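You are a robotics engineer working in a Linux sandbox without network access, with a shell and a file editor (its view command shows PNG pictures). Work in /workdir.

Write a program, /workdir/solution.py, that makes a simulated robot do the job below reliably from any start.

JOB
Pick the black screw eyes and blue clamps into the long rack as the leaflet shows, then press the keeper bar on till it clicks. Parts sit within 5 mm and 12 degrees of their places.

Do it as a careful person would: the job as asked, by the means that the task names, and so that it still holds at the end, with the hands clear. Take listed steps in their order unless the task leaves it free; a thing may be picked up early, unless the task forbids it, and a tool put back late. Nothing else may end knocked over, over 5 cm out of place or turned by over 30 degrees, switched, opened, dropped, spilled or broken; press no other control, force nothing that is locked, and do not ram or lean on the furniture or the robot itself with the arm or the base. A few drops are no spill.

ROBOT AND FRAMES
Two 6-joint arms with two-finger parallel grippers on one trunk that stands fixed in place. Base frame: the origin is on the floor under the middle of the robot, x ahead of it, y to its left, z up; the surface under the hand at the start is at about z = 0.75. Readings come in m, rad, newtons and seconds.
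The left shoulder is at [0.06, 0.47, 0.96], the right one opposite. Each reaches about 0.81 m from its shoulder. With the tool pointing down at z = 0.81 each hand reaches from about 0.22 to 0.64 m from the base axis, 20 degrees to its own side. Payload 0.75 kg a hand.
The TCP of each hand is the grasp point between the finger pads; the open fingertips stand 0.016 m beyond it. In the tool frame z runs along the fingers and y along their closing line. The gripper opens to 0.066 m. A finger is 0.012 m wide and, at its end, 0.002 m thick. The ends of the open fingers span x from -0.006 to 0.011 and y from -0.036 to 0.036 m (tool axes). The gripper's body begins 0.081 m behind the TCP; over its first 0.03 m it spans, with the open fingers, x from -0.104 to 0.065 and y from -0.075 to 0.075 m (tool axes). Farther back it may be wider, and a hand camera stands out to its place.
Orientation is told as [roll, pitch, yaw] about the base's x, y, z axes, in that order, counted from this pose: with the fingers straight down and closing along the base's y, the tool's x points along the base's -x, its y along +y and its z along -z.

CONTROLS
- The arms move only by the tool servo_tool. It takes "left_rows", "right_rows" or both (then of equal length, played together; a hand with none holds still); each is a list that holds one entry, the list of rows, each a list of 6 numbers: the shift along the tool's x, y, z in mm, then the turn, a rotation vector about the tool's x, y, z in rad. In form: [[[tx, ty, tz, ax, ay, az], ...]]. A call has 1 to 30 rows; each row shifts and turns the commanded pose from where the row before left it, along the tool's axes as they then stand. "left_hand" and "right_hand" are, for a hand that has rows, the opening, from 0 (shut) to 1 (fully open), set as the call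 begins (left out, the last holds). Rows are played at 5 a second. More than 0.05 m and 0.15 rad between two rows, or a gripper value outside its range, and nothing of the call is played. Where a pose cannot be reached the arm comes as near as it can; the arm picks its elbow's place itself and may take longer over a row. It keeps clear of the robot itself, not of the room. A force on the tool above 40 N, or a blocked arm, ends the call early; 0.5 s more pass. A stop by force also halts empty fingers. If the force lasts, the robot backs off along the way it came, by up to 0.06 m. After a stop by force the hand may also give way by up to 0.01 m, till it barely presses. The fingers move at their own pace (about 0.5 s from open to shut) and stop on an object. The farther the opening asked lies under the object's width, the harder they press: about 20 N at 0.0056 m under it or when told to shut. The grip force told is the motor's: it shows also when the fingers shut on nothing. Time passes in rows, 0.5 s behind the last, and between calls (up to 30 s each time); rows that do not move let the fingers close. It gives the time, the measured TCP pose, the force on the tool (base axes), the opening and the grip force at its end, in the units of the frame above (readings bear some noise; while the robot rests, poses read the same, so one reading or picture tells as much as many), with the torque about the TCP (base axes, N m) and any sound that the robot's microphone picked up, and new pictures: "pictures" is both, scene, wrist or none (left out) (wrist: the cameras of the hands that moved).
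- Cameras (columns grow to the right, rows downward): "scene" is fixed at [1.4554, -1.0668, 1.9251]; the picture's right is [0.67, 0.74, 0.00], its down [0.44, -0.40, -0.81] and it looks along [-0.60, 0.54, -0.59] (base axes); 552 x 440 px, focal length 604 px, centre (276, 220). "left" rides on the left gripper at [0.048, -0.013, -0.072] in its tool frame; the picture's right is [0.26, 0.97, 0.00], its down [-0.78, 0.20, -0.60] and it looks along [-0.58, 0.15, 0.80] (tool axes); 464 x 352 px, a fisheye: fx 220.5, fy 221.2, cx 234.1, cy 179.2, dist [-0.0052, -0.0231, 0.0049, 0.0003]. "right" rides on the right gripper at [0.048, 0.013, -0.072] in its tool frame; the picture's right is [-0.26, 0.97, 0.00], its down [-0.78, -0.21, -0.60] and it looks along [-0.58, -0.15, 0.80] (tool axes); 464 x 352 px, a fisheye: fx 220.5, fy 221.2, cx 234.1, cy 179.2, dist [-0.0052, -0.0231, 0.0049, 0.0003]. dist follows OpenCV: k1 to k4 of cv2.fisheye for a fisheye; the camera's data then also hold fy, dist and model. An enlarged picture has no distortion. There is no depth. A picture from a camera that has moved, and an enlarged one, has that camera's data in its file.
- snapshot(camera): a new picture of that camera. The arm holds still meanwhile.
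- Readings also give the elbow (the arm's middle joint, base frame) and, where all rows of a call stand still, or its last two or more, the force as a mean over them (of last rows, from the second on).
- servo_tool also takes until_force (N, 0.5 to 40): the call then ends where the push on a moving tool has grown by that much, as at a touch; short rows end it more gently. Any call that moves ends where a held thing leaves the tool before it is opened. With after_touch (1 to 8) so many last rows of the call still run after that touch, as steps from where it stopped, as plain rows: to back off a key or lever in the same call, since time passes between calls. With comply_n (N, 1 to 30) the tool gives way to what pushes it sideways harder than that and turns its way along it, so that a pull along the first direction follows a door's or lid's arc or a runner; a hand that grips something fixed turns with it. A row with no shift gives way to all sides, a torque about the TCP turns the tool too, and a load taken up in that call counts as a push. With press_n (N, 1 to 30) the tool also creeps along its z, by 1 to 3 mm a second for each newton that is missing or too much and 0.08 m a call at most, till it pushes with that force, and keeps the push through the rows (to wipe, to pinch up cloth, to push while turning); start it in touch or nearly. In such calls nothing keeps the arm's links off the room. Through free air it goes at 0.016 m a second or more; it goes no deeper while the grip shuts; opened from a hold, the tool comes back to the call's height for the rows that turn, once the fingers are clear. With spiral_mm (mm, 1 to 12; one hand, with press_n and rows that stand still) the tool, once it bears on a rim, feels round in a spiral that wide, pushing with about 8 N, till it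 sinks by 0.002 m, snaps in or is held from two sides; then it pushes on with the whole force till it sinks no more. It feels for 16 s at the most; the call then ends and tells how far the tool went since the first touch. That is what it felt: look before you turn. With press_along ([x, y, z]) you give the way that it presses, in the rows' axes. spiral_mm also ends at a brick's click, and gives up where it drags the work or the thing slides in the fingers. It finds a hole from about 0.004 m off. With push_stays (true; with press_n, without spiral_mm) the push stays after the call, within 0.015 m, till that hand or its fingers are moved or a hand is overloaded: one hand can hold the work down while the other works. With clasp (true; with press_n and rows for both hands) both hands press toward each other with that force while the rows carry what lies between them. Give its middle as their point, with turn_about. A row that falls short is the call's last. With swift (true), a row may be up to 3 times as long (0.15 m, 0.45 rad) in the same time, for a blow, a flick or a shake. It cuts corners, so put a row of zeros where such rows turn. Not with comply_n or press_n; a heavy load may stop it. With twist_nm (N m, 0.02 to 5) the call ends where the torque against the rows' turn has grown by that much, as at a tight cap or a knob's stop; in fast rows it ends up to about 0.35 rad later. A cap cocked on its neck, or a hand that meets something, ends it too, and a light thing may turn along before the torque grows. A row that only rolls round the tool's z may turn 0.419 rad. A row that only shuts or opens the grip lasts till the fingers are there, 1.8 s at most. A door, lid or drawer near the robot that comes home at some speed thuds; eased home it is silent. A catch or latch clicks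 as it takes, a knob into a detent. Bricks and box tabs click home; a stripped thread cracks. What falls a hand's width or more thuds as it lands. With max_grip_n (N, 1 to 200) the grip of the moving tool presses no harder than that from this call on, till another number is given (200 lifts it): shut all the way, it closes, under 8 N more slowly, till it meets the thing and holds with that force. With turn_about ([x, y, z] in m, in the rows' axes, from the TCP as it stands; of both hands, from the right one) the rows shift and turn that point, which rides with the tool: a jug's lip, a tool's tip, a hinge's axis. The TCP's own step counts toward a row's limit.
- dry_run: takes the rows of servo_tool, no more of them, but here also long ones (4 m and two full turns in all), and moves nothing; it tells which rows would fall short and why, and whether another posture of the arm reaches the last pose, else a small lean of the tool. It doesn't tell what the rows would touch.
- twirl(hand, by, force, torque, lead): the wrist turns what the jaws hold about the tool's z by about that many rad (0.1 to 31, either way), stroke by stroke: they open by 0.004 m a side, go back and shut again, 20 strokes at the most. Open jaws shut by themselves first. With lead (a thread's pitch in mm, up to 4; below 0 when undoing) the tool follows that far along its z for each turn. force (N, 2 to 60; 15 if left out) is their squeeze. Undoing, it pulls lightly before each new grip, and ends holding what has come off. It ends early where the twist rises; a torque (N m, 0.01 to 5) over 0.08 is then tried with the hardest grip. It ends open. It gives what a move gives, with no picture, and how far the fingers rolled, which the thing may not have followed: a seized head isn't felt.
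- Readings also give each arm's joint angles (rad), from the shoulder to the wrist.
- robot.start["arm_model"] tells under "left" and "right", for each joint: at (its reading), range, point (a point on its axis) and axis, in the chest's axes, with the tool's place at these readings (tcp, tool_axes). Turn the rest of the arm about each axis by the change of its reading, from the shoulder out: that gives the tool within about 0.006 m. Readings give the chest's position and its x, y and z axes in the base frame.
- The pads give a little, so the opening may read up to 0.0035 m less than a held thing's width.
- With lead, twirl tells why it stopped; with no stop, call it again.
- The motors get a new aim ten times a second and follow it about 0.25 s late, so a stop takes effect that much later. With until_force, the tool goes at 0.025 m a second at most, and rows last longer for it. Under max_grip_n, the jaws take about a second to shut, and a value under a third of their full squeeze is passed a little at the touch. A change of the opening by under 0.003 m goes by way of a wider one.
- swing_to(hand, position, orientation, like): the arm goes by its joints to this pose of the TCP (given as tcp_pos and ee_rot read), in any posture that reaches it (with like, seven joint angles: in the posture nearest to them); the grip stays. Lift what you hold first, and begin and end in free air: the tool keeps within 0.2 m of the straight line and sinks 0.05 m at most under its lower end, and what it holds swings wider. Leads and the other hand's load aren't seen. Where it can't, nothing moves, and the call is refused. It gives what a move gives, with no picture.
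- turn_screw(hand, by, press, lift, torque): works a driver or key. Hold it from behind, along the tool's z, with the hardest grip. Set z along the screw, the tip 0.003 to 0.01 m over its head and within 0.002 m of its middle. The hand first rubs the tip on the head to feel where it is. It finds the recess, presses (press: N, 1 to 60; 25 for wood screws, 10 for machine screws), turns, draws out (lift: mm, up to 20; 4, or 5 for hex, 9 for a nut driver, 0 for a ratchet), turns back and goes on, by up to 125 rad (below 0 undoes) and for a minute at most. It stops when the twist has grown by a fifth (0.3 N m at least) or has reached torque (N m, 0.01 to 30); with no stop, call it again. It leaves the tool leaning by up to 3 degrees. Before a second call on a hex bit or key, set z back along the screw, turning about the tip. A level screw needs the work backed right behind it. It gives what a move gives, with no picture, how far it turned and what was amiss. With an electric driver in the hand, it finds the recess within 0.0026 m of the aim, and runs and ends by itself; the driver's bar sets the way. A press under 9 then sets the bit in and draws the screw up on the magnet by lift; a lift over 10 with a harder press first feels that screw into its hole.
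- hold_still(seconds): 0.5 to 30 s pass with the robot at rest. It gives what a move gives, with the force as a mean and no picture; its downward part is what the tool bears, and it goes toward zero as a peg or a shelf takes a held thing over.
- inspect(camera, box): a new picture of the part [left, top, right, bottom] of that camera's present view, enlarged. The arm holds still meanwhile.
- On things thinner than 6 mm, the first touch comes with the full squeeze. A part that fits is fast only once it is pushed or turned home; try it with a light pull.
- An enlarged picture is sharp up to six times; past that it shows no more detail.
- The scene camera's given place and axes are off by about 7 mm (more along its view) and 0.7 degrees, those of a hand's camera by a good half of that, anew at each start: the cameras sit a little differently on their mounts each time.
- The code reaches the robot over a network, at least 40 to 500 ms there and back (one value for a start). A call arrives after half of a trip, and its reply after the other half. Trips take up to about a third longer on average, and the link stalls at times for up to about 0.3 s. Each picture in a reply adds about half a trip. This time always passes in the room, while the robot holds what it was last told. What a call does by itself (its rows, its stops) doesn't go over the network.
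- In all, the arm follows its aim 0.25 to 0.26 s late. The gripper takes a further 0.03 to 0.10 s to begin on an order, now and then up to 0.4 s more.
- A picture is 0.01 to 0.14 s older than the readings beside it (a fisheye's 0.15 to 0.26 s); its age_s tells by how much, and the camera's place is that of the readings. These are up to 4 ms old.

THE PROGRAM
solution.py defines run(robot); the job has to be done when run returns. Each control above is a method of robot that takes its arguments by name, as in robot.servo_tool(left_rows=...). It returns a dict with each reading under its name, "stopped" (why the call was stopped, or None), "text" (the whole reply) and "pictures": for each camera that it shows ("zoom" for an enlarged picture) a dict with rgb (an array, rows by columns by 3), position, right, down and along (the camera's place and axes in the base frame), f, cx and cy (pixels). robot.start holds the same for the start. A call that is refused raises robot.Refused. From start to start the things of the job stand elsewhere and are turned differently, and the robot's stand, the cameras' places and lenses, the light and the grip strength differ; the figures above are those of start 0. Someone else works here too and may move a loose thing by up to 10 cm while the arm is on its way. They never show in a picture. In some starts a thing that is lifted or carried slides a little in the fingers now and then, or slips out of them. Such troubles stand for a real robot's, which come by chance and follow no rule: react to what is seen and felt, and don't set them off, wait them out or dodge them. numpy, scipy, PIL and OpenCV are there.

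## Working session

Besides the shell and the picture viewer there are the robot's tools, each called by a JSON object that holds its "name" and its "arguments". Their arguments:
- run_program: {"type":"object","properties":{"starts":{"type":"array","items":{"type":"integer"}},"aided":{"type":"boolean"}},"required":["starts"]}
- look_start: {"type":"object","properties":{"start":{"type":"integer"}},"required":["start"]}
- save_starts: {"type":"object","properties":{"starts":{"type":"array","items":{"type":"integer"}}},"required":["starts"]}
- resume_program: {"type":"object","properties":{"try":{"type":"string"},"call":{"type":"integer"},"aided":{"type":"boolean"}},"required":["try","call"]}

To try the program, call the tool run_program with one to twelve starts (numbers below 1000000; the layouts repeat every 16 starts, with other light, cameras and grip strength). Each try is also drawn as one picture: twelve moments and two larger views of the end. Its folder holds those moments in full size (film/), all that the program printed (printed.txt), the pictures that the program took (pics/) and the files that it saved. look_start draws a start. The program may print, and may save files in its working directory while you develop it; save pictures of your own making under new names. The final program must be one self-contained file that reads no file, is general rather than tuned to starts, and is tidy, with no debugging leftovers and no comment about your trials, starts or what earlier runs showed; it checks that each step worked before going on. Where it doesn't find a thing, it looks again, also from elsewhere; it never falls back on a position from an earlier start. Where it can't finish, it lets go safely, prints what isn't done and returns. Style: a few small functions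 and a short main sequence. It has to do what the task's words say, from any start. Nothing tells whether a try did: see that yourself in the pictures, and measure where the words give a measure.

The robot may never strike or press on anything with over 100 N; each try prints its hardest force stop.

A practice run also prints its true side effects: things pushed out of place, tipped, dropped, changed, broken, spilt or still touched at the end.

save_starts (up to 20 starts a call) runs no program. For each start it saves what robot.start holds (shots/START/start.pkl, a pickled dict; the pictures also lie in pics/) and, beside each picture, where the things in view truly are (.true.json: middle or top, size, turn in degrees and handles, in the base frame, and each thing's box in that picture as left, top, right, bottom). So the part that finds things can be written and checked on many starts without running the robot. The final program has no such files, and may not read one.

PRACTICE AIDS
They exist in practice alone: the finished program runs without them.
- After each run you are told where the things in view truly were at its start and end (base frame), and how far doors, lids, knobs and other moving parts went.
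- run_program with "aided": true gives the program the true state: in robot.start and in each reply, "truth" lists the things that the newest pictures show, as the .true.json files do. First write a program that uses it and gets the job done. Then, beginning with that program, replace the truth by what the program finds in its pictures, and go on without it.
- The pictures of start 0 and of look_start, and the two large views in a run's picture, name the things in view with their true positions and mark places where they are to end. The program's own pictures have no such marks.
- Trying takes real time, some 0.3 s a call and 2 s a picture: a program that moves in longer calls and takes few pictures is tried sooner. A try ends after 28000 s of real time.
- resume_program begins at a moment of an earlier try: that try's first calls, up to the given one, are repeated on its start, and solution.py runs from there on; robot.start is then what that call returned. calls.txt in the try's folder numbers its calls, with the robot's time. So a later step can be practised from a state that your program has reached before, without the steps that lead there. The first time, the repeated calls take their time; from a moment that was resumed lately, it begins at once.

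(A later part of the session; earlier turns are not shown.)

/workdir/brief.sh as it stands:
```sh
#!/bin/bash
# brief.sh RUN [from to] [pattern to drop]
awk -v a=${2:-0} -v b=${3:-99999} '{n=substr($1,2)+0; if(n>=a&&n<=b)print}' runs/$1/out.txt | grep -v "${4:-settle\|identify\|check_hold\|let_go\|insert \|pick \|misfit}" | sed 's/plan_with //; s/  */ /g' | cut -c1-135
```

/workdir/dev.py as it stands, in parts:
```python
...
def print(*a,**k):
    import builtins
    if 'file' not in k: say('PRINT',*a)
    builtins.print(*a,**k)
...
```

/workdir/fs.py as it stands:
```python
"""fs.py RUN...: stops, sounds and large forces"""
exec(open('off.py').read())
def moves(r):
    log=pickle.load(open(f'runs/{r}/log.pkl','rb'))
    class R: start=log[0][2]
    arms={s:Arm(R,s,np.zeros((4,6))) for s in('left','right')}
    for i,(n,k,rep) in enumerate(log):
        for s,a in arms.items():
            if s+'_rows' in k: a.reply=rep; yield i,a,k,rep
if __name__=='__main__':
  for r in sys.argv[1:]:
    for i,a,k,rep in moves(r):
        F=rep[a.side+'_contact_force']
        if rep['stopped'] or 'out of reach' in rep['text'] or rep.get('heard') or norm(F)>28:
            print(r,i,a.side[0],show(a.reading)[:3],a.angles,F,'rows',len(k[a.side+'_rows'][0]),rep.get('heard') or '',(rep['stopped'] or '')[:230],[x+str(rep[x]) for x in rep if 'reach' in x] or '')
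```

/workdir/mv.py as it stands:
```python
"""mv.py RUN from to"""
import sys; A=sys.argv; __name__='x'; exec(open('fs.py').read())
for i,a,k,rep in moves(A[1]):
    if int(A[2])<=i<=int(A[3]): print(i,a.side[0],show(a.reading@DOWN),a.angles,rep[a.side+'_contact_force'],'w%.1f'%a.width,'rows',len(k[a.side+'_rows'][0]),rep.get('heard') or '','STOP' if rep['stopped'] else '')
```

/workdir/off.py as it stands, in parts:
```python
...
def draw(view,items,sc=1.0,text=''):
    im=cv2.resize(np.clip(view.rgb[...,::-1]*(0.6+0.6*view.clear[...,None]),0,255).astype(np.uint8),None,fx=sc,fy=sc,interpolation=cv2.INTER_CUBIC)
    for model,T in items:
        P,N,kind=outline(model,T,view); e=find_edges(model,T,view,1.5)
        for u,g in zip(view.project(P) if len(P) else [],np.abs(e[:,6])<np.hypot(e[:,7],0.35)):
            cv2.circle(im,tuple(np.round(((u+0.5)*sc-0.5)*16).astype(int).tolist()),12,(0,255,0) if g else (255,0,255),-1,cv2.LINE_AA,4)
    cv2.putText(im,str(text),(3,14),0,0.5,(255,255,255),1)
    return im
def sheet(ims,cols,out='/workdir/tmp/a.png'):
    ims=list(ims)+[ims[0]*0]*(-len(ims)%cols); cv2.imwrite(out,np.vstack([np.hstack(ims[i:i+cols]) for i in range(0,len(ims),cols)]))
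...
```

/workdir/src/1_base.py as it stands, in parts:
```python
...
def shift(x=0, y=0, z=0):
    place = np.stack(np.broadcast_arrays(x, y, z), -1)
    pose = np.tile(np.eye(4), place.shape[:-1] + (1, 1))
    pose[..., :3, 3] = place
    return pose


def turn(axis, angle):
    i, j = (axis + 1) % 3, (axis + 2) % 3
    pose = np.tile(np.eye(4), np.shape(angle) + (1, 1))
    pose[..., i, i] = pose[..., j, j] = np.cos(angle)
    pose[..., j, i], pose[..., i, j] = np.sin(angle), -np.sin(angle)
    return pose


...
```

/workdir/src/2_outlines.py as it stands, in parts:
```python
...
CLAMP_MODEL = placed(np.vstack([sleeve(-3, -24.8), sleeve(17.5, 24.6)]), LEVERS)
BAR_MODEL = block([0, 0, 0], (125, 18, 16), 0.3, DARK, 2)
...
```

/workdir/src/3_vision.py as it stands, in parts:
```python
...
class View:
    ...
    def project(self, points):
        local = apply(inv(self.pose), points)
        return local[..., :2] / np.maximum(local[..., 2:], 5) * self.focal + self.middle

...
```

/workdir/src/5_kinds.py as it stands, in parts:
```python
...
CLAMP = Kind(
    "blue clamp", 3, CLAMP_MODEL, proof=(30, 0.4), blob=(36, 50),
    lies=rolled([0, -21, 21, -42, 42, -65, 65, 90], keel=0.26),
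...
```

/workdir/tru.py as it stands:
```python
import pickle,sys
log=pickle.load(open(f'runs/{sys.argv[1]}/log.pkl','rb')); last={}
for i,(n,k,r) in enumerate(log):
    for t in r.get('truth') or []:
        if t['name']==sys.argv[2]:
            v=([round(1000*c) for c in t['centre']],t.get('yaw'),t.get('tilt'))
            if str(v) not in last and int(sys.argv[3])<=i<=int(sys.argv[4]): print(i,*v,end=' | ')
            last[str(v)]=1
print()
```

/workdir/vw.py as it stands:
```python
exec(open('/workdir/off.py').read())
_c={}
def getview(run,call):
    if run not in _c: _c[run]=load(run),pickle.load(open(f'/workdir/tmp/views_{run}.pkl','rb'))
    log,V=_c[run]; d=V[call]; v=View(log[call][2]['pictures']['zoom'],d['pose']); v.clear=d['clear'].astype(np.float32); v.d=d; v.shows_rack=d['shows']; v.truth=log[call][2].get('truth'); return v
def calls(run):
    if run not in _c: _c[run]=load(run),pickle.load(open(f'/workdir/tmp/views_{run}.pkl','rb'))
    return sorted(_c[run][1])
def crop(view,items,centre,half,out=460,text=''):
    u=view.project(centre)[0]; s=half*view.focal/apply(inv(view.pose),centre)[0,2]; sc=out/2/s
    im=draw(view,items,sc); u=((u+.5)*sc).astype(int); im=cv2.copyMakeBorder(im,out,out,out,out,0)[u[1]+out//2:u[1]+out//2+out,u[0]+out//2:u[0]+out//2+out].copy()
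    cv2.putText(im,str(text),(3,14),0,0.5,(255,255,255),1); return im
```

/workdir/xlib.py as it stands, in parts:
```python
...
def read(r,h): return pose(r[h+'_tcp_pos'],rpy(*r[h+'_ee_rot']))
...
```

```bash
cd /workdir && ./brief.sh 020_start19 225 236 "zzz"; python mv.py 020_start19 226 236; grep -h "identify.*NO\|learn" runs/020_start19/out.txt | awk '{n=substr($1,2)+0; if(n==319||n==366||n==535||n==583||n==317||n==491)print}'; ./brief.sh 020_start19 287 303 "settle\|check"; python - <<'EOF'
exec(open('vw.py').read())
r='020_start19'; cs=calls(r); ims=[]
for c in (225,228,292,cs[cs.index(319)-1],319,488,491,677):
    c=min(cs,key=lambda k:abs(k-c)); v=getview(r,c); T=[T for n,T,h in v.d['things'] if n=='blue clamp']
    ims.append(draw(v,[(CLAMP_MODEL,P) for P in T],0.74,f'{c} {v.shows_rack}'))
sheet(ims,4)
EOF
```

```text
[225] identify clamp [208.5 107.9 761.4] ok <210.4 110.7 757.6|73.3 14.7 89.6> FREE n30/97 s0.29/0.53 
[225] examine L seated=False <-181.1 -16.1 -9.4|72.9 14.7 89.6> 
[225] plan 22.3 L grip<-2.6 1.5 3.7|-174.5 -3.4 70.3> to<268.9 -83.3 771.8|-11.2 9.9 41.0> 
[225] plan 22.3 R grip<-2.6 1.5 3.7|-155.7 3.4 70.3> to<266.8 -115.4 771.8|-101.2 9.9 41.0> 
[225] pick L clamp<210.4 110.7 757.6|73.3 14.7 89.6>
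[227] settle True x1 z796 [ 0.6 -0.6 1.3] 
[229] settle True x1 z788 [-0.9 -0.6 1.2] 
[233] settle False x4 z774 [ 1. -5.2 6.2] 
[235] check_hold FAILED the blue clamp is not in the fingers
[235] pick FAILED the blue clamp is not in the fingers
[235] transfer FAILED the blue clamp is not in the fingers
[235] PRINT Setback: the blue clamp is not in the fingers.
[235] free_hands
[236] let_go L
226 l [236.1 119.6 816.2  77.    6.9  19.9] [-0.95  0.69  1.58 -0.36  1.09 -2.07] [-3.6, 3.3, 0.9] w21.9 rows 15  
227 l [226.7 116.3 795.7  77.1   7.2  19.4] [-0.97  0.72  1.61 -0.38  1.01 -2.06] [2.0, -0.9, 4.0] w21.9 rows 6  
229 l [221.9 115.4 788.1  77.1   7.2  19.4] [-0.98  0.73  1.62 -0.39  0.99 -2.06] [1.7, -1.0, 3.6] w21.9 rows 3  
230 l [219.9 114.3 780.9  77.2   7.7  19.9] [-0.98  0.75  1.63 -0.4   0.97 -2.04] [1.8, 2.7, 15.5] w22.8 rows 4  
231 l [219.  112.4 780.1  77.5   7.7  19.6] [-0.99  0.75  1.63 -0.41  0.97 -2.05] [0.2, 4.5, 19.4] w22.9 rows 2  
232 l [218.3 110.9 779.4  77.4   7.9  19.4] [-0.99  0.75  1.62 -0.41  0.96 -2.05] [0.0, 4.5, 20.7] w23.0 rows 2  
233 l [218.1 110.1 779.   77.3   8.   19.3] [-0.99  0.76  1.62 -0.41  0.96 -2.05] [0.5, 1.0, 24.4] w23.0 rows 2  
234 l [222.5 109.5 780.8  77.3   8.6  18.7] [-0.98  0.75  1.62 -0.41  0.95 -2.04] [0.2, 3.2, 23.6] w0.3 rows 4  
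235 l [220.2 113.2 826.   76.6   7.5  18.6] [-0.99  0.65  1.61 -0.36  1.07 -2.1 ] [2.0, -1.5, -4.9] w0.3 rows 14  
236 l [221.1 115.3 854.1  76.9   6.9  18.5] [-0.99  0.59  1.6  -0.34  1.14 -2.14] [-0.7, 1.5, -5.2] w0.3 rows 6  
[319]   identify clamp [196.7 107.3 753.5] NO <199.0 104.9 755.3|62.4 0.0 -0.0> plain n46/48 s0.35/0.29 
[366]   identify clamp [196.3 107.2 754.4] NO <197.4 108.2 755.0|62.5 0.0 0.0> plain n42/43 s0.36/0.29 
[535]   identify clamp [195.7 107.6 754.7] NO <198.2 105.2 756.3|62.4 0.0 -0.0> plain n45/49 s0.34/0.36 
[583]   identify clamp [196.3 107.7 754.4] NO <195.4 106.4 752.9|62.4 -0.0 0.0> plain n44/47 s0.34/0.35 
[292] misfit 2.27 -2.2 <0.7 -0.0 3.6|1.9 -10.1 -6.3> 
[296] misfit 1.22 3.7 <-0.2 -0.9 3.8|-0.6 -0.1 -0.5> 
[300] misfit 0.92 3.0 <0.2 -0.8 3.0|-0.3 -0.0 -0.3> 
[303] misfit 0.79 2.7 <0.3 -0.7 2.8|0.0 -0.2 -0.1> 
[303] let_go L
```

View /workdir/tmp/a.png

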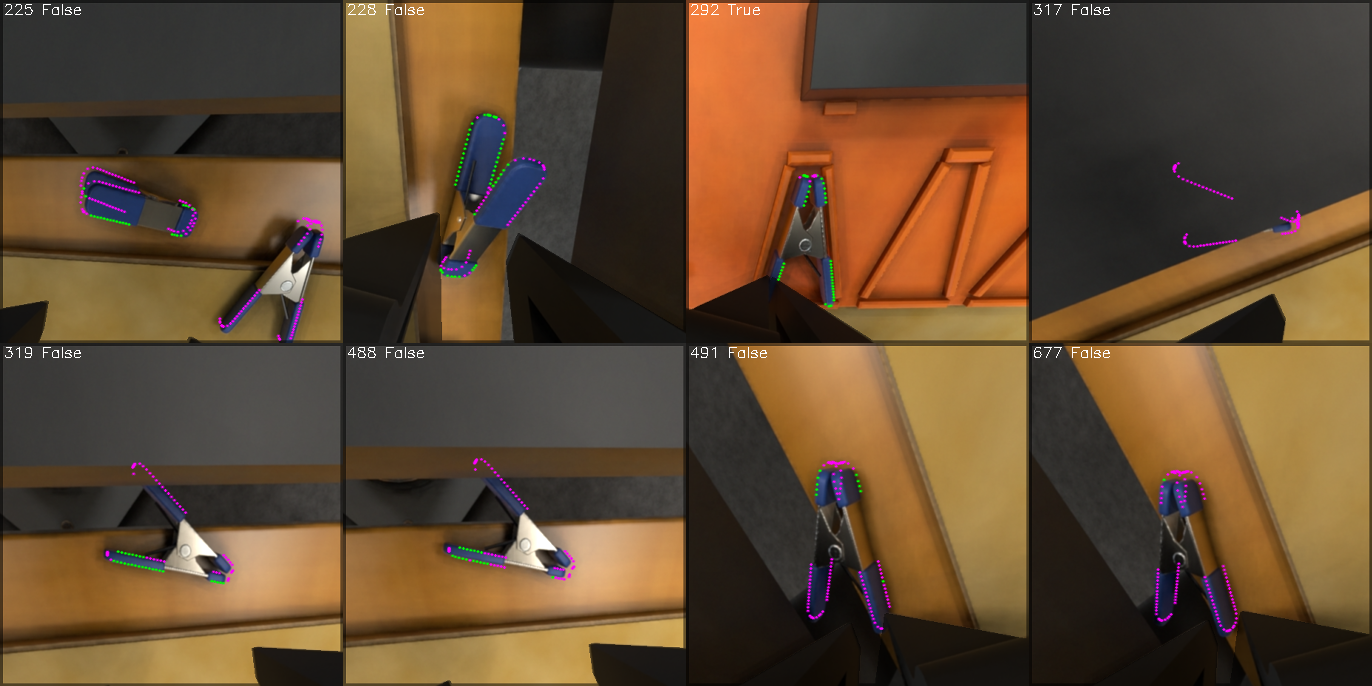

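```bash
cd /workdir && python tru.py 020_start23 "peg rack" 0 2000;  ./brief.sh 020_start23 70 800 "settle\|let_go\|insert \|pick \|misfit\|identify\|learn\|find_f\|survey\|free_h\|FAILED\|plan inf\|check_hold\|transfer\|set_down" | cut -c1-100 | awk '!/examine . seated=True/ || ++k<9' | head -75
```

```text
0 [448, -73, 789] -87.0 0 | 23 [426, -106, 789] -87.0 0 | 24 [410, -129, 789] -87.0 0 | 655 [409, -129, 789] -87.0 0 | 752 [409, -130, 789] -87.0 0 | 1192 [408, -130, 789] -87.0 0 | 1220 [407, -131, 789] -87.0 0 | 1247 [407, -132, 789] -87.0 0 | 
[75] examine R seated=False <-123.9 -32.7 -3.4|-107.4 0.0 0.0> 
[75] plan 0.9 L grip<-35.0 0.0 -1.8|-0.0 -10.0 -0.0> to<464.4 15.9 777.8|3.1 0.0 0.0> 
[75] plan 0.0 R grip<-35.0 0.0 -2.7|0.0 0.0 -0.0> to<467.0 -31.0 777.8|3.1 0.0 0.0> 
[83] plan 0.0 R grip<-35.0 0.0 -2.7|0.0 0.0 -0.0> to<467.0 -31.0 777.8|3.1 0.0 0.0> 
[85] PRINT Setback: the black screw eye and its seat are not both in sight.
[98] find_rack <405.9 -129.1 767.0|2.7 0.0 0.0>n658 s0.97 
[129] examine R seated=False <-83.4 19.7 -3.2|-106.6 0.0 0.0> 
[129] plan 1.7 L grip<-35.0 0.0 -1.8|-0.0 -10.0 -0.0> to<426.2 7.3 777.8|2.7 0.0 0.0> 
[129] plan 0.9 R grip<-35.0 -0.4 -2.7|0.0 0.0 -9.0> to<430.5 -86.6 777.8|2.7 0.0 0.0> 
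[140] plan 0.2 R grip<-35.0 -0.4 -2.7|0.0 0.0 -9.0> to<430.6 -86.7 777.8|2.7 0.0 0.0> 
[154] examine R seated=True <26.8 40.7 11.4|0.9 -0.0 0.0> 
[159] examine L seated=False <-94.6 318.7 -6.0|78.2 0.0 0.0> 
[159] plan 2.0 L grip<-35.0 0.0 -1.7|0.0 0.0 -0.0> to<425.6 6.5 777.8|2.7 0.0 0.0> 
[159] plan 5.6 R grip<-35.0 0.0 -0.0|-0.0 -20.0 -0.0> to<427.8 -40.4 777.8|2.7 0.0 0.0> 
[167] plan 0.0 L grip<-35.0 0.0 -1.7|0.0 0.0 -0.0> to<425.6 6.5 777.8|2.7 0.0 0.0> 
[180] examine L seated=True <25.2 135.7 11.5|0.3 0.0 -0.0> 
[184] examine L seated=False <15.4 391.0 -4.4|-27.1 -8.9 -20.0> 
[184] plan 3.3 L grip<-35.0 -0.4 -2.7|0.0 0.0 -9.0> to<428.0 -39.6 777.8|2.8 0.0 0.0> 
[192] plan 0.2 L grip<-35.0 -0.4 -2.7|0.0 0.0 -9.0> to<428.6 -39.7 777.8|2.6 0.0 0.0> 
[206] examine L seated=True <26.0 88.9 11.0|-0.5 0.0 0.0> 
[212] examine R seated=False <-143.0 -5.2 -7.3|-81.8 8.0 27.7> 
[212] plan 15.1 L grip<-17.2 13.9 2.6|-3.7 -28.0 -22.8> to<312.5 -173.6 767.1|-60.0 0.0 0.0> 
[212] plan 5.6 R grip<-17.4 13.1 0.3|-14.9 0.0 -20.0> to<390.1 -150.1 773.0|2.7 0.0 0.0> 
[221] plan 0.2 R grip<-17.4 13.1 0.3|-14.9 0.0 -20.0> to<389.7 -150.6 773.0|2.7 0.0 0.0> 
[234] examine R seated=True <-17.0 -22.9 5.4|0.1 0.0 0.0> 
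[240] examine L seated=False <-132.3 184.4 -7.9|-99.2 3.9 91.6> 
[240] plan 15.8 L grip<-2.6 1.3 0.0|-165.1 0.0 90.0> to<309.6 69.3 771.8|138.8 9.9 41.0> 
[240] plan 15.9 R grip<-2.8 2.1 0.0|-175.1 0.0 90.0> to<312.5 -233.6 771.8|-71.2 9.9 41.0> 
[249] plan 15.0 L grip<-2.6 1.3 0.0|-165.1 0.0 90.0> to<313.6 -201.7 771.8|-11.2 9.9 41.0> 
[261] examine L seated=False <-95.3 -61.1 -0.3|-15.9 0.0 0.0> 
[267] examine R seated=False <-96.3 -61.7 -1.0|-15.6 0.0 -0.0> 
[267] plan 13.7 L grip<-17.2 13.7 1.9|-7.8 -18.7 -21.2> to<313.6 -111.7 767.1|0.0 0.0 0.0> cpu2
[267] plan 0.0 R grip<-17.4 -13.0 0.3|14.9 0.0 -0.0> to<392.1 -203.4 773.0|2.9 0.0 0.0> 
[278] plan 0.0 R grip<-17.4 -13.0 0.3|14.9 0.0 -0.0> to<392.0 -204.7 773.0|2.9 0.0 0.0> 
[295] examine R seated=True <-16.9 -76.9 5.3|0.0 0.0 0.0> 
[299] examine R seated=False <-83.4 -158.2 -0.1|-82.0 0.0 0.0> 
[299] plan 0.0 R grip<-17.4 13.0 0.3|-14.9 0.0 -0.0> to<395.3 -257.9 773.0|3.1 0.0 0.0> 
[309] plan 0.0 R grip<-17.4 13.0 0.3|-14.9 0.0 -0.0> to<395.2 -257.9 773.0|3.0 0.0 0.0> 
[331] examine R seated=True <-16.3 -129.9 5.8|-0.2 0.0 -0.0> 
[335] examine R seated=True <-17.4 -23.1 5.1|0.1 0.0 0.0> 
[339] examine R seated=True <-17.8 -76.3 5.1|0.2 0.0 -0.0> 
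[363] PRINT Setback: no loose keeper bar is in sight.
[371] find_rack <406.6 -127.9 767.0|2.7 0.0 0.0>n402 s0.90 
[426] examine R seated=False <111.9 -8.9 -9.8|84.8 -0.0 0.0> 
[426] plan 1326.3 L grip<54.0 1.0 2.2|166.8 -27.2 27.2> to<311.6 -223.5 769.0|90.0 0.0 0.0> 
[426] plan 11.4 R grip<-54.0 -0.8 -2.9|180.0 0.0 16.0> to<311.6 -223.5 769.0|90.0 0.0 0.0> 
[429] PRINT Setback: a keeper bar has moved.
[435] find_rack <406.5 -129.1 767.0|2.7 0.0 0.0>n386 s0.93 
[490] PRINT Setback: a keeper bar is no longer where it was.
[496] find_rack <406.7 -129.0 767.0|2.8 0.0 0.0>n379 s0.90 
[549] PRINT Setback: a keeper bar is no longer where it was.
[555] find_rack <404.9 -129.5 767.0|-177.4 0.0 0.0>n294 s0.57 
[578] examine R seated=False <17.4 23.8 4.4|-180.0 0.0 0.0> 
[582] examine R seated=False <17.4 74.5 4.3|-179.9 0.0 -0.0> 
[588] examine L seated=False <-25.1 -136.4 12.2|179.2 3.3 1.7> 
[594] examine R seated=False <-26.8 -43.3 11.2|-178.8 0.0 0.0> 
[600] examine L seated=False <-25.6 -89.4 11.6|180.0 0.0 -0.0> 
[606] examine R seated=False <15.8 130.1 4.5|179.8 0.0 0.0> 
[610] examine R seated=False <-25.0 -40.3 11.0|-178.8 -0.0 0.0> 
[610] plan 10.0 L grip<-35.0 -0.3 -0.8|3.1 -9.5 -18.3> to<318.2 -47.3 763.9|60.0 0.0 0.0> 
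[610] plan 2.5 R grip<-35.0 0.4 -2.7|0.0 0.0 9.0> to<381.6 -171.3 777.8|-177.4 0.0 0.0> 
[618] plan 0.2 R grip<-35.0 0.4 -2.7|0.0 0.0 9.0> to<381.6 -171.3 777.8|-177.4 0.0 0.0> 
[635] examine R seated=False <24.5 44.3 10.2|4.1 -6.8 -34.9> 
[641] examine L seated=False <-25.1 -136.3 12.1|179.4 3.1 1.6> 
[641] plan 5.5 L grip<-35.0 0.0 -2.7|0.0 0.0 -0.0> to<303.6 17.5 763.9|-120.0 0.0 0.0> 
[641] plan 1.3 R grip<-35.0 0.0 -1.8|-0.0 -10.0 -0.0> to<383.1 -218.5 777.8|-177.3 0.0 0.0> 
[647] examine R seated=False <-24.9 -135.3 11.7|178.9 -0.0 0.0> 
[647] plan 1.2 R grip<-35.0 0.4 -2.7|0.0 0.0 9.0> to<385.4 -265.7 777.8|-177.2 0.0 0.0> 
[656] plan 2.3 R grip<-35.0 0.4 -2.7|0.0 0.0 9.0> to<385.2 -266.0 777.8|-177.2 0.0 0.0> 
[693] PRINT Setback: the black screw eye does not go into its seat.
[712] find_rack <404.8 -130.3 767.0|2.9 0.0 0.0>n458 s0.68 cpu3
[745] examine R seated=False <-24.7 -43.8 9.8|-175.9 -6.8 -34.2> 
[745] plan 3.1 R grip<-35.0 0.8 -2.6|0.0 0.0 18.0> to<427.7 -86.8 777.8|3.1 0.0 0.0> 
[753] plan 1.0 R grip<-35.0 0.8 -2.6|0.0 0.0 18.0> to<428.0 -87.2 777.8|3.1 0.0 0.0> 
[766] PRINT Setback: no loose black screw eye is in sight.
```

```bash
cd /workdir && grep -h "identify bar" runs/020_start23/out.txt | grep "\[5[0-9][0-9]\.\|\[ 5[0-9][0-9]\." | head -12 | cut -c1-130; python - <<'EOF'
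exec(open('vw.py').read())
r='020_start23'; cs=calls(r); ims=[]
P=shift(518.8,-131.5,757.2)@turn(Z,np.radians(87.5))
near=[c for c in cs if 98<c<126 and (abs(getview(r,c).project(P[:3,3])[0]-232)<170).all()]; print(near)
for c in (*near[:3],cs[cs.index(426)-1],426,429,cs[cs.index(490)-1],490):
    v=getview(r,c); ims.append(crop(v,[(BAR_MODEL,P)] if c in(426,429,490) else [],P[:3,3],95,345,f'{c} {v.shows_rack}'))
sheet(ims,4)
EOF
```

```text
[48]  identify bar [ 517.3 -130.5  764. ] NO <516.7 -131.9 756.8|-92.4 0.0 -0.0> plain n75/76 s0.47/0.48 
[70]  identify bar [ 518.5 -132.   764. ] NO <520.2 -133.4 758.9|84.7 0.0 -0.0> plain n24/26 s0.15/0.17 
[101]  identify bar [ 516.4 -132.   764. ] NO <524.4 -138.9 746.9|87.6 -0.0 0.0> plain n79/78 s0.53/0.54 
[116]  identify bar [ 518.1 -128.1  764. ] NO <518.0 -132.0 757.1|87.6 -0.0 -0.0> plain n78/73 s0.50/0.46 
[124]  identify bar [ 520.8 -130.1  764. ] NO <518.2 -132.4 757.6|-92.3 -0.0 -0.0> plain n56/55 s0.36/0.35 
[374]  identify bar [ 516.6 -129.3  764. ] NO <522.9 -135.2 749.0|-92.3 0.0 -0.0> plain n84/86 s0.54/0.54 
[385]  identify bar [ 518.6 -119.9  764. ] ok <518.5 -131.3 757.2|-92.4 0.0 -0.0> plain n91/91 s0.58/0.58 
[426]   identify bar [ 518.5 -131.3  757.2] ok <517.4 -132.1 757.2|87.8 -0.0 0.0> plain n176/177 s0.58/0.58 
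[438]  identify bar [ 516.5 -148.5  764. ] ok <516.1 -128.5 762.4|87.7 0.0 0.0> plain n76/78 s0.66/0.68 
[490]   identify bar [ 516.1 -128.5  762.4] NO <517.5 -131.7 757.5|87.7 -0.0 -0.0> plain n159/161 s0.52/0.53 
[507]  identify bar [ 519.9 -101.2  764. ] ok <518.8 -132.5 757.3|-92.3 0.0 -0.0> plain n103/106 s0.65/0.68 
[549]   identify bar [ 518.8 -132.5  757.3] NO <517.3 -132.1 757.5|87.6 -0.0 0.0> plain n164/162 s0.54/0.53 
[100, 101, 108, 116, 117, 123, 124, 125]
```

View /workdir/tmp/a.png

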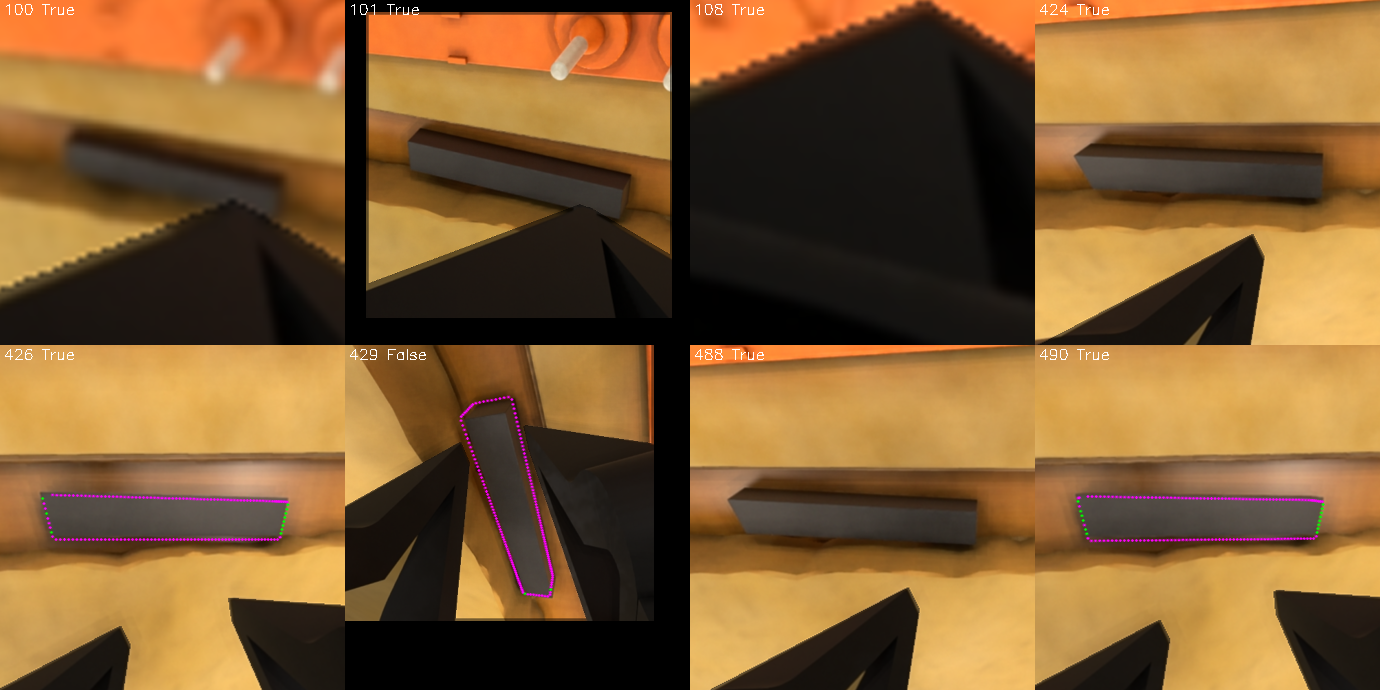

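```bash
cd /workdir && ls && wc -l src/*.py && cat src/1_base.py src/2_outlines.py src/3_vision.py
```

```text
an1.py
an10.py
an11.py
an12.py
an13.py
an14.py
an15.py
an16.py
an17.py
an18.py
an19.py
an2.py
an20.py
an21.py
an22.py
an23.py
an24.py
an25.py
an26.py
an27.py
an28.py
an29.py
an3.py
an4.py
an5.py
an6.py
an7.py
an8.py
an9.py
bak
brief.sh
build.py
chk.py
dev.py
e1.py
e10.py
e2.py
e3.py
e4.py
e5.py
e6.py
e7.py
e8.py
e9.py
ed.py
fs.py
lay.py
mock.py
mont.py
mv.py
off.py
pics
plot.py
pv.py
rec.py
rep.py
runs
shots
solution.py
src
start0
tmp
tru.py
vlib.py
vw.py
xlib.py
   69 src/1_base.py
   96 src/2_outlines.py
  155 src/3_vision.py
  131 src/4_arm.py
   83 src/5_kinds.py
  279 src/6_cell.py
  161 src/7_find.py
  170 src/8_job.py
 1144 total
"""Fill the peg rack: three black screw eyes, three blue clamps, then the keeper bar.

Lengths are in mm and poses are 4 x 4 matrices in the base frame. Things are located by
fitting their outlines to the hand cameras' pictures. The outlines of the rack and of the
fingers in the same pictures correct the arms' readings.
"""
import itertools
from dataclasses import dataclass, field

import cv2
import numpy as np
from numpy.linalg import inv, norm
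from scipy.spatial.transform import Rotation

X, Y, Z = range(3)
TABLE_Z, PAD_Z, RACK_Z, FOAM_Z = 750, 761, 767, 790
FULL_OPENING = 66
RANDOM = np.random.default_rng(0)


class Failed(Exception):
    """A step did not have the effect that it should have had."""


# ---------------------------------------------------------------- poses

def shift(x=0, y=0, z=0):
    place = np.stack(np.broadcast_arrays(x, y, z), -1)
    pose = np.tile(np.eye(4), place.shape[:-1] + (1, 1))
    pose[..., :3, 3] = place
    return pose


def turn(axis, angle):
    i, j = (axis + 1) % 3, (axis + 2) % 3
    pose = np.tile(np.eye(4), np.shape(angle) + (1, 1))
    pose[..., i, i] = pose[..., j, j] = np.cos(angle)
    pose[..., j, i], pose[..., i, j] = np.sin(angle), -np.sin(angle)
    return pose


def twist(step):
    """The pose for a shift and a rotation vector."""
    pose = shift(*step[:3])
    pose[:3, :3] = Rotation.from_rotvec(step[3:]).as_matrix()
    return pose


def untwist(pose):
    return np.concatenate([pose[..., :3, 3], Rotation.from_matrix(pose[..., :3, :3]).as_rotvec()], -1)


def apply(pose, points):
    return np.atleast_2d(points) @ pose[..., :3, :3].swapaxes(-1, -2) + pose[..., None, :3, 3]


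def unit(vector):
    return vector / np.maximum(norm(vector, axis=-1, keepdims=True), 1e-9)


def heading(pose):
    return np.arctan2(pose[Y, X], pose[X, X])


def grid(*ranges):
    return np.array(list(itertools.product(*ranges)), float)


DOWN = turn(Y, np.pi)


# ---------------------------------------------------------------- outlines
# A model is a list of short rods, one to a row: middle, direction, the side on which it can
# be an outline, radius, how strictly it keeps to that side, and colour.

DARK, BLUE, ORANGE, WHITE, YELLOW, LIT = range(6)


def wire(points, radius, colour, side=(0, 0, 0), strict=-1, step=2):
    rows = []
    for a, b in itertools.pairwise(np.array(points, float)):
        count = max(1, round(norm(b - a) / step))
        rows += [np.r_[a + (b - a) * (i + 0.5) / count, unit(b - a), side, radius, strict, colour]
                 for i in range(count)]
    return np.array(rows)


def block(middle, size, radius, colour, step=3):
    half = np.array(size) / 2 - radius
    sides = [(np.roll([0, a, b], axis), np.eye(3)[axis]) for axis in (X, Y, Z) for a, b in grid((-1, 1), (-1, 1))]
    return np.vstack([wire([middle + half * (side - way), middle + half * (side + way)],
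                           radius, colour, unit(side), 0.707, step) for side, way in sides])


def rim(points, colour, step=3):
    """The edge of a level face that lies to the left of the line through the points."""
    return np.vstack([wire([a, b], 0, colour, np.cross(unit(b - a), [0, 0, 1]), 0.3, step)
                      for a, b in itertools.pairwise(np.array(points, float))])


def sheet_of(length, width, colour):
    corners = np.array([(1, 1, 0), (-1, 1, 0), (-1, -1, 0), (1, -1, 0), (1, 1, 0)]) * [length / 2, width / 2, 0]
    return rim(corners, colour, 8)


def wall(length):
    return placed(rim([(-length / 2, -1.55, 3.2), (length / 2, -1.55, 3.2)], LIT), turn(Z, [0, np.pi]))


def arc(radius, z=0, half=180, count=13):
    return apply(turn(Z, np.radians(np.linspace(-half, half, count))), [radius, 0, z])[:, 0]


def placed(model, poses):
    return np.vstack([np.c_[apply(pose, model[:, :3]), model[:, 3:6] @ pose[:3, :3].T,
                            model[:, 6:9] @ pose[:3, :3].T, model[:, 9:]] for pose in poses])


def sleeve(start, end):
    """The blue sleeve of a clamp's lever. Seen steeply, its sides mirror the ground and only its top shows."""
    way, angles = np.sign(end - start), np.radians([90, 60, 30, 0, 0, -30, -60, -90])
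    normals = np.c_[way * np.cos(angles), 0 * angles, np.sin(angles)]
    tip = np.repeat([(end - 3 * way, 0, 1.3), (end - 3 * way, 0, -1.3)], 4, 0) + 3 * normals
    rows = [wire(point + grid([0], (-0.75, 0.75), [0]), 1.8, BLUE, normal, 0.965, 0.5)
            for point, normal in zip(tip, normals)]
    for a, b in itertools.pairwise(np.vstack([(start, 0, 4.3), tip, (start, 0, -4.3)])):
        side = np.cross(unit(b - a), [0, way, 0])
        rows.append(wire([a, b], 1.8, BLUE, side, -0.1 if side[Z] > 0.1 else 0.4, 1.5))
    return np.vstack(rows)


def finger_corners(width, back):
    """The corners of both fingers, so far behind their tips, in the tool frame."""
    tip = np.array([(8.4, 0, 0), (-1.4, 0, 0), (-1.4, 1.4, 0), (8.4, 1.4, 0)]) + [0, width / 2 - 0.2, 15.5]
    corners = tip + back * np.array([(0.28, 0.04, -1), (-0.36, 0.1, -1), (-0.19, 0.3, -1), (0.21, 0.43, -1)])
    return np.array([corners, corners * [1, -1, 1]])


def finger_model(width):
    rows = []
    for tip, root, sign in zip(finger_corners(width, 0), finger_corners(width, 26), (1, -1)):
        for i, side in enumerate([(1, -1, 0.3), (-1, -1, 0.3), (-1, 1, 0.7), (1, 1, 0.7)]):
            rows.append(wire([tip[i], root[i]], 0, DARK, unit(np.multiply(side, [1, sign, 1])), 0.65))
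        rows.append(wire(tip[:2], 0, DARK, unit([0, -sign, 1]), 0.7))
        rows.append(wire(tip[2:], 0, DARK, unit([0, sign, 1.4]), 0.7))
    return np.vstack(rows)


PEGS = shift(26, [41, 88, 135], 0)
POCKETS = shift(-16.7, [-21.85, -75.85, -129.85], 0)
LEVERS = shift(y=[8.4, -8.4]) @ turn(Z, [-0.26, 0.26])

PEG_MODEL = np.vstack([wire([(0, 0, 24), (0, 0, 47)], 3.7, WHITE), rim(arc(16.6, 7, count=25), LIT, 5)])
POCKET_MODEL = np.vstack([placed(wall(48), shift(y=[13.9, -13.9]) @ turn(Z, [-0.263, 0.263])),
                          placed(wall(36), [shift(-29.5) @ turn(Z, np.pi / 2)])])
RACK_MODEL = np.vstack([block([0, 0, -3], (100, 330, 6), 2, ORANGE),
                        placed(PEG_MODEL, PEGS), placed(POCKET_MODEL, POCKETS)])
EYE_MODEL = np.vstack([wire([(-22, -0.6, 0), *arc(12.95, 0, 124, 28), (-22, 0.6, 0)], 2.85, DARK),
                       wire([(-25, 0, 0), (-31, 0, 0)], 2.85, DARK), wire([(-32, 0, 0), (-62, 0, 0)], 2.3, DARK)])
CLAMP_MODEL = placed(np.vstack([sleeve(-3, -24.8), sleeve(17.5, 24.6)]), LEVERS)
BAR_MODEL = block([0, 0, 0], (125, 18, 16), 0.3, DARK, 2)
PAD_MODEL = sheet_of(220, 560, YELLOW)
FOAM_MODEL = rim([(0, 50, 0), (0, -250, 0)], LIT, 8)
PANEL = shift(-96) @ turn(Y, np.radians(-62)) @ shift(148)
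LEAFLET_MODEL = np.vstack([sheet_of(193, 420, WHITE), placed(sheet_of(297, 420, WHITE), [PANEL])])


# ---------------------------------------------------------------- pictures

def camera_pose(picture):
    pose = shift(*np.multiply(picture["position"], 1000))
    pose[:3, :3] = Rotation.from_matrix(np.c_[picture["right"], picture["down"], picture["along"]]).as_matrix()
    return pose


class View:
    """An enlarged picture with the pose of its camera and the joint angles of its arm."""

    def __init__(self, picture, pose, angles=None):
        self.rgb = cv2.GaussianBlur(picture["rgb"].astype(np.float32), (0, 0), 0.7)
        self.focal, self.middle = picture["f"], np.array([picture["cx"], picture["cy"]]) - 0.5
        self.pose, self.angles, self.shows_rack = pose, angles, False
        self.clear = np.pad(np.ones(np.subtract(self.rgb.shape[:2], 8), np.float32), 4)

    def project(self, points):
        local = apply(inv(self.pose), points)
        return local[..., :2] / np.maximum(local[..., 2:], 5) * self.focal + self.middle

    def at_height(self, pixels, z):
        rays = np.insert((pixels - self.middle) / self.focal, 2, 1, -1) @ self.pose[:3, :3].T
        return self.pose[:3, 3] + rays * (z - self.pose[Z, 3]) / np.minimum(rays[..., 2:], -0.01)

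    def hide(self, points):
        cv2.fillConvexPoly(self.clear, cv2.convexHull(self.project(points).round().astype(np.int32)), 0)


def sample(image, pixels):
    """The image at a table of pixel positions."""
    return cv2.remap(image, pixels.astype(np.float32), None, cv2.INTER_LINEAR)


def outline(model, pose, view):
    """Points, outward normals and colours of the outline that the view should show."""
    across = np.cross(model[:, 3:6], unit(model[:, :3] - apply(inv(pose), view.pose[:3, 3])))
    rods, across = np.vstack([model, model]), np.vstack([across, -across])
    normals = unit(across)
    points = apply(pose, rods[:, :3] + normals * rods[:, 9:10])
    keep = ((normals * rods[:, 6:9]).sum(1) >= rods[:, 10]) & (norm(across, axis=1) > 0.25)
    keep &= sample(view.clear, view.project(points)[None])[0] > 0.5
    return points[keep], normals[keep] @ pose[:3, :3].T, rods[keep, 11]


def edge_strength(strips, colours):
    """How strongly each strip of pixels steps from its colour to the warm tones of the workplace."""
    red, green, blue = strips.transpose(2, 0, 1)
    warmth = red - blue
    hue = (green - blue) / np.maximum(warmth, 1)
    (red_in, blue_in, warm_in, hue_in), (red_out, blue_out, warm_out, hue_out) = (
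        np.roll([red, blue, warmth, hue], by, 2) for by in (2, -3))
    dull = warm_in < 0.5 * warm_out
    orange = (hue_in < 0.48) & (warm_in > 0.4 * red_in)
    fits = np.choose(colours, [dull & (red_in < 0.85 * red_out),
                               dull & (np.minimum(warm_in, np.roll(warm_in, 1, 1)) < 4),
                               orange & (hue_in < hue_out - 0.07) & (red_in > 0.6 * red_out),
                               dull & (blue_in > blue_out),
                               (hue_in > hue_out + 0.04) & (warm_in > 0.25 * red_in) & (hue_out > 0.42),
                               (abs(hue_in - hue_out) < 0.2) & (warm_in > 0.3 * red_in)])
    level = np.choose(colours, [-warmth, -warmth, 2 * red - 3 * green + 0.6 * blue, -warmth, 250 * hue, red + green])
    return np.roll(level, 1, 1) - np.roll(level, -1, 1), fits & (warm_out > np.maximum(0.25 * red_out, 15))


def find_edges(model, pose, view, reach):
    """For each outline point: how it moves with the pose, how far off its edge is (or nan),
    how much a pixel is there, and what it counts for among the points that cover it."""
    points, normals, colours = outline(model, pose, view)
    if not len(points):
        return np.zeros((0, 9))
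    pixels, flat = view.project(points), normals @ view.pose[:3, :2]
    scale = apply(inv(view.pose), points)[:, Z] / view.focal * norm(flat, axis=1)
    span = np.clip(reach / scale, 2.5, 40)[:, None]
    steps = np.arange(-int(span.max()) - 4, int(span.max()) + 5)
    strips = sample(view.rgb, pixels[:, None] + unit(flat)[:, None] * steps[:, None])
    slope, fits = edge_strength(strips, colours.astype(int)[:, None])
    fits &= (abs(steps) <= span) & (slope > 5) & (slope >= np.roll(slope, 1, 1)) & (slope >= np.roll(slope, -1, 1))
    best = np.maximum((fits * slope * np.exp(-1.5 * (steps / span) ** 2)).argmax(1), 1)
    before, peak, after = (slope[np.arange(len(best)), best + i] for i in (-1, 0, 1))
    offset = steps[best] + 0.5 * (before - after) / np.minimum(before - 2 * peak + after, -1e-6)
    own_normals = normals @ pose[:3, :3]
    _, cell, crowd = np.unique((pixels * scale.mean() // 1.2) @ [1, 1e4], return_inverse=True, return_counts=True)
    return np.c_[own_normals, np.cross(apply(inv(pose), points), own_normals),
                 np.where(fits.any(1), offset * scale, np.nan), scale, 1 / crowd[cell]]


@dataclass
class Fit:
    pose: np.ndarray
    covariance: np.ndarray
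    matched: float
    share: float

    @property
    def merit(self):
        return self.matched * self.share ** 0.5

    def __gt__(self, other):
        return self.merit > other.merit


def fit(model, guess, views, covariance, reach, rough=0.35, nudge=np.zeros(6)):
    """Moves the model from a guessed pose until its outline lies on the edges in the views."""
    pose, prior = guess @ twist(nudge), inv(covariance)
    for reach in np.maximum(np.geomspace(reach, 2.5 * rough, 3 + round(np.sqrt(reach))), 3.5 * rough):
        edges = np.vstack([find_edges(model, pose, view, reach) for view in views])
        found = edges[np.isfinite(edges[:, 6])]
        motion, offset, noise = found[:, :6], found[:, 6], np.hypot(found[:, 7], rough)
        step = np.zeros(6)
        for tolerance in reach * np.array([1, 0.5, 0.25, 0.2]):
            weight = 1 / (1 + ((offset - motion @ step) / np.maximum(tolerance, noise / 2)) ** 2) / noise ** 2
            information = motion.T * weight @ motion + prior
            step = inv(information) @ (motion.T * weight @ offset - prior @ untwist(inv(guess) @ pose))
        pose = pose @ twist(step)
    matched = found[abs(offset - motion @ step) < noise, 8].sum()
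    return Fit(pose, inv(information), matched, matched / max(edges[:, 8].sum(), 1))


def best_fit(model, guesses, *details):
    return max(fit(model, guess, *details) for guess in guesses)


def plainer(plain, free):
    """The fit with less freedom, unless the other one is clearly better."""
    return free if free.merit > 1.15 * plain.merit and free.share > plain.share else plain


def spread(mm, rad):
    """The covariance of a pose that is uncertain by so much along and about its own axes."""
    return np.diag(np.r_[np.broadcast_to(mm, 3), np.broadcast_to(rad, 3)] ** 2.0)


def colour_mask(view, colour):
    red, green, blue = view.rgb.transpose(2, 0, 1)
    masks = {DARK: (red - blue < np.maximum(0.3 * red, 18)) & (blue < red + 25) & (red < 115),
             BLUE: blue > np.maximum(1.3 * red, red + 14),
             ORANGE: (red - blue > 0.4 * red + 10) & (green - blue < 0.47 * (red - blue)),
             LIT: red - blue > np.maximum(0.3 * red, 18)}
    return masks[colour] * view.clear


def likely_poses(model, poses, view, count):
    """The poses at which the model best covers its colour in the view, each slid to where it does."""
    mask = cv2.GaussianBlur(colour_mask(view, model[0, 11]), (0, 0), view.focal / norm((poses[0] - view.pose)[:3, 3]))
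    slides = grid(range(-27, 28, 3), range(-27, 28, 3), [0])
    moves = view.project(poses[0, :3, 3] + slides) - view.project(poses[0, :3, 3])
    scores = np.zeros((len(poses), len(slides)))
    for score, pose in zip(scores, poses):
        points, normals, _ = outline(model, pose, view)
        if len(points):
            inner, outer = (sample(mask, view.project(points + by * normals) + moves[:, None]) for by in (-1.6, 2.4))
            score += (inner - outer - 0.2).sum(1)
    return [shift(*slides[scores[i].argmax()]) @ poses[i] for i in np.argsort(-scores.max(1))[:count]]
```

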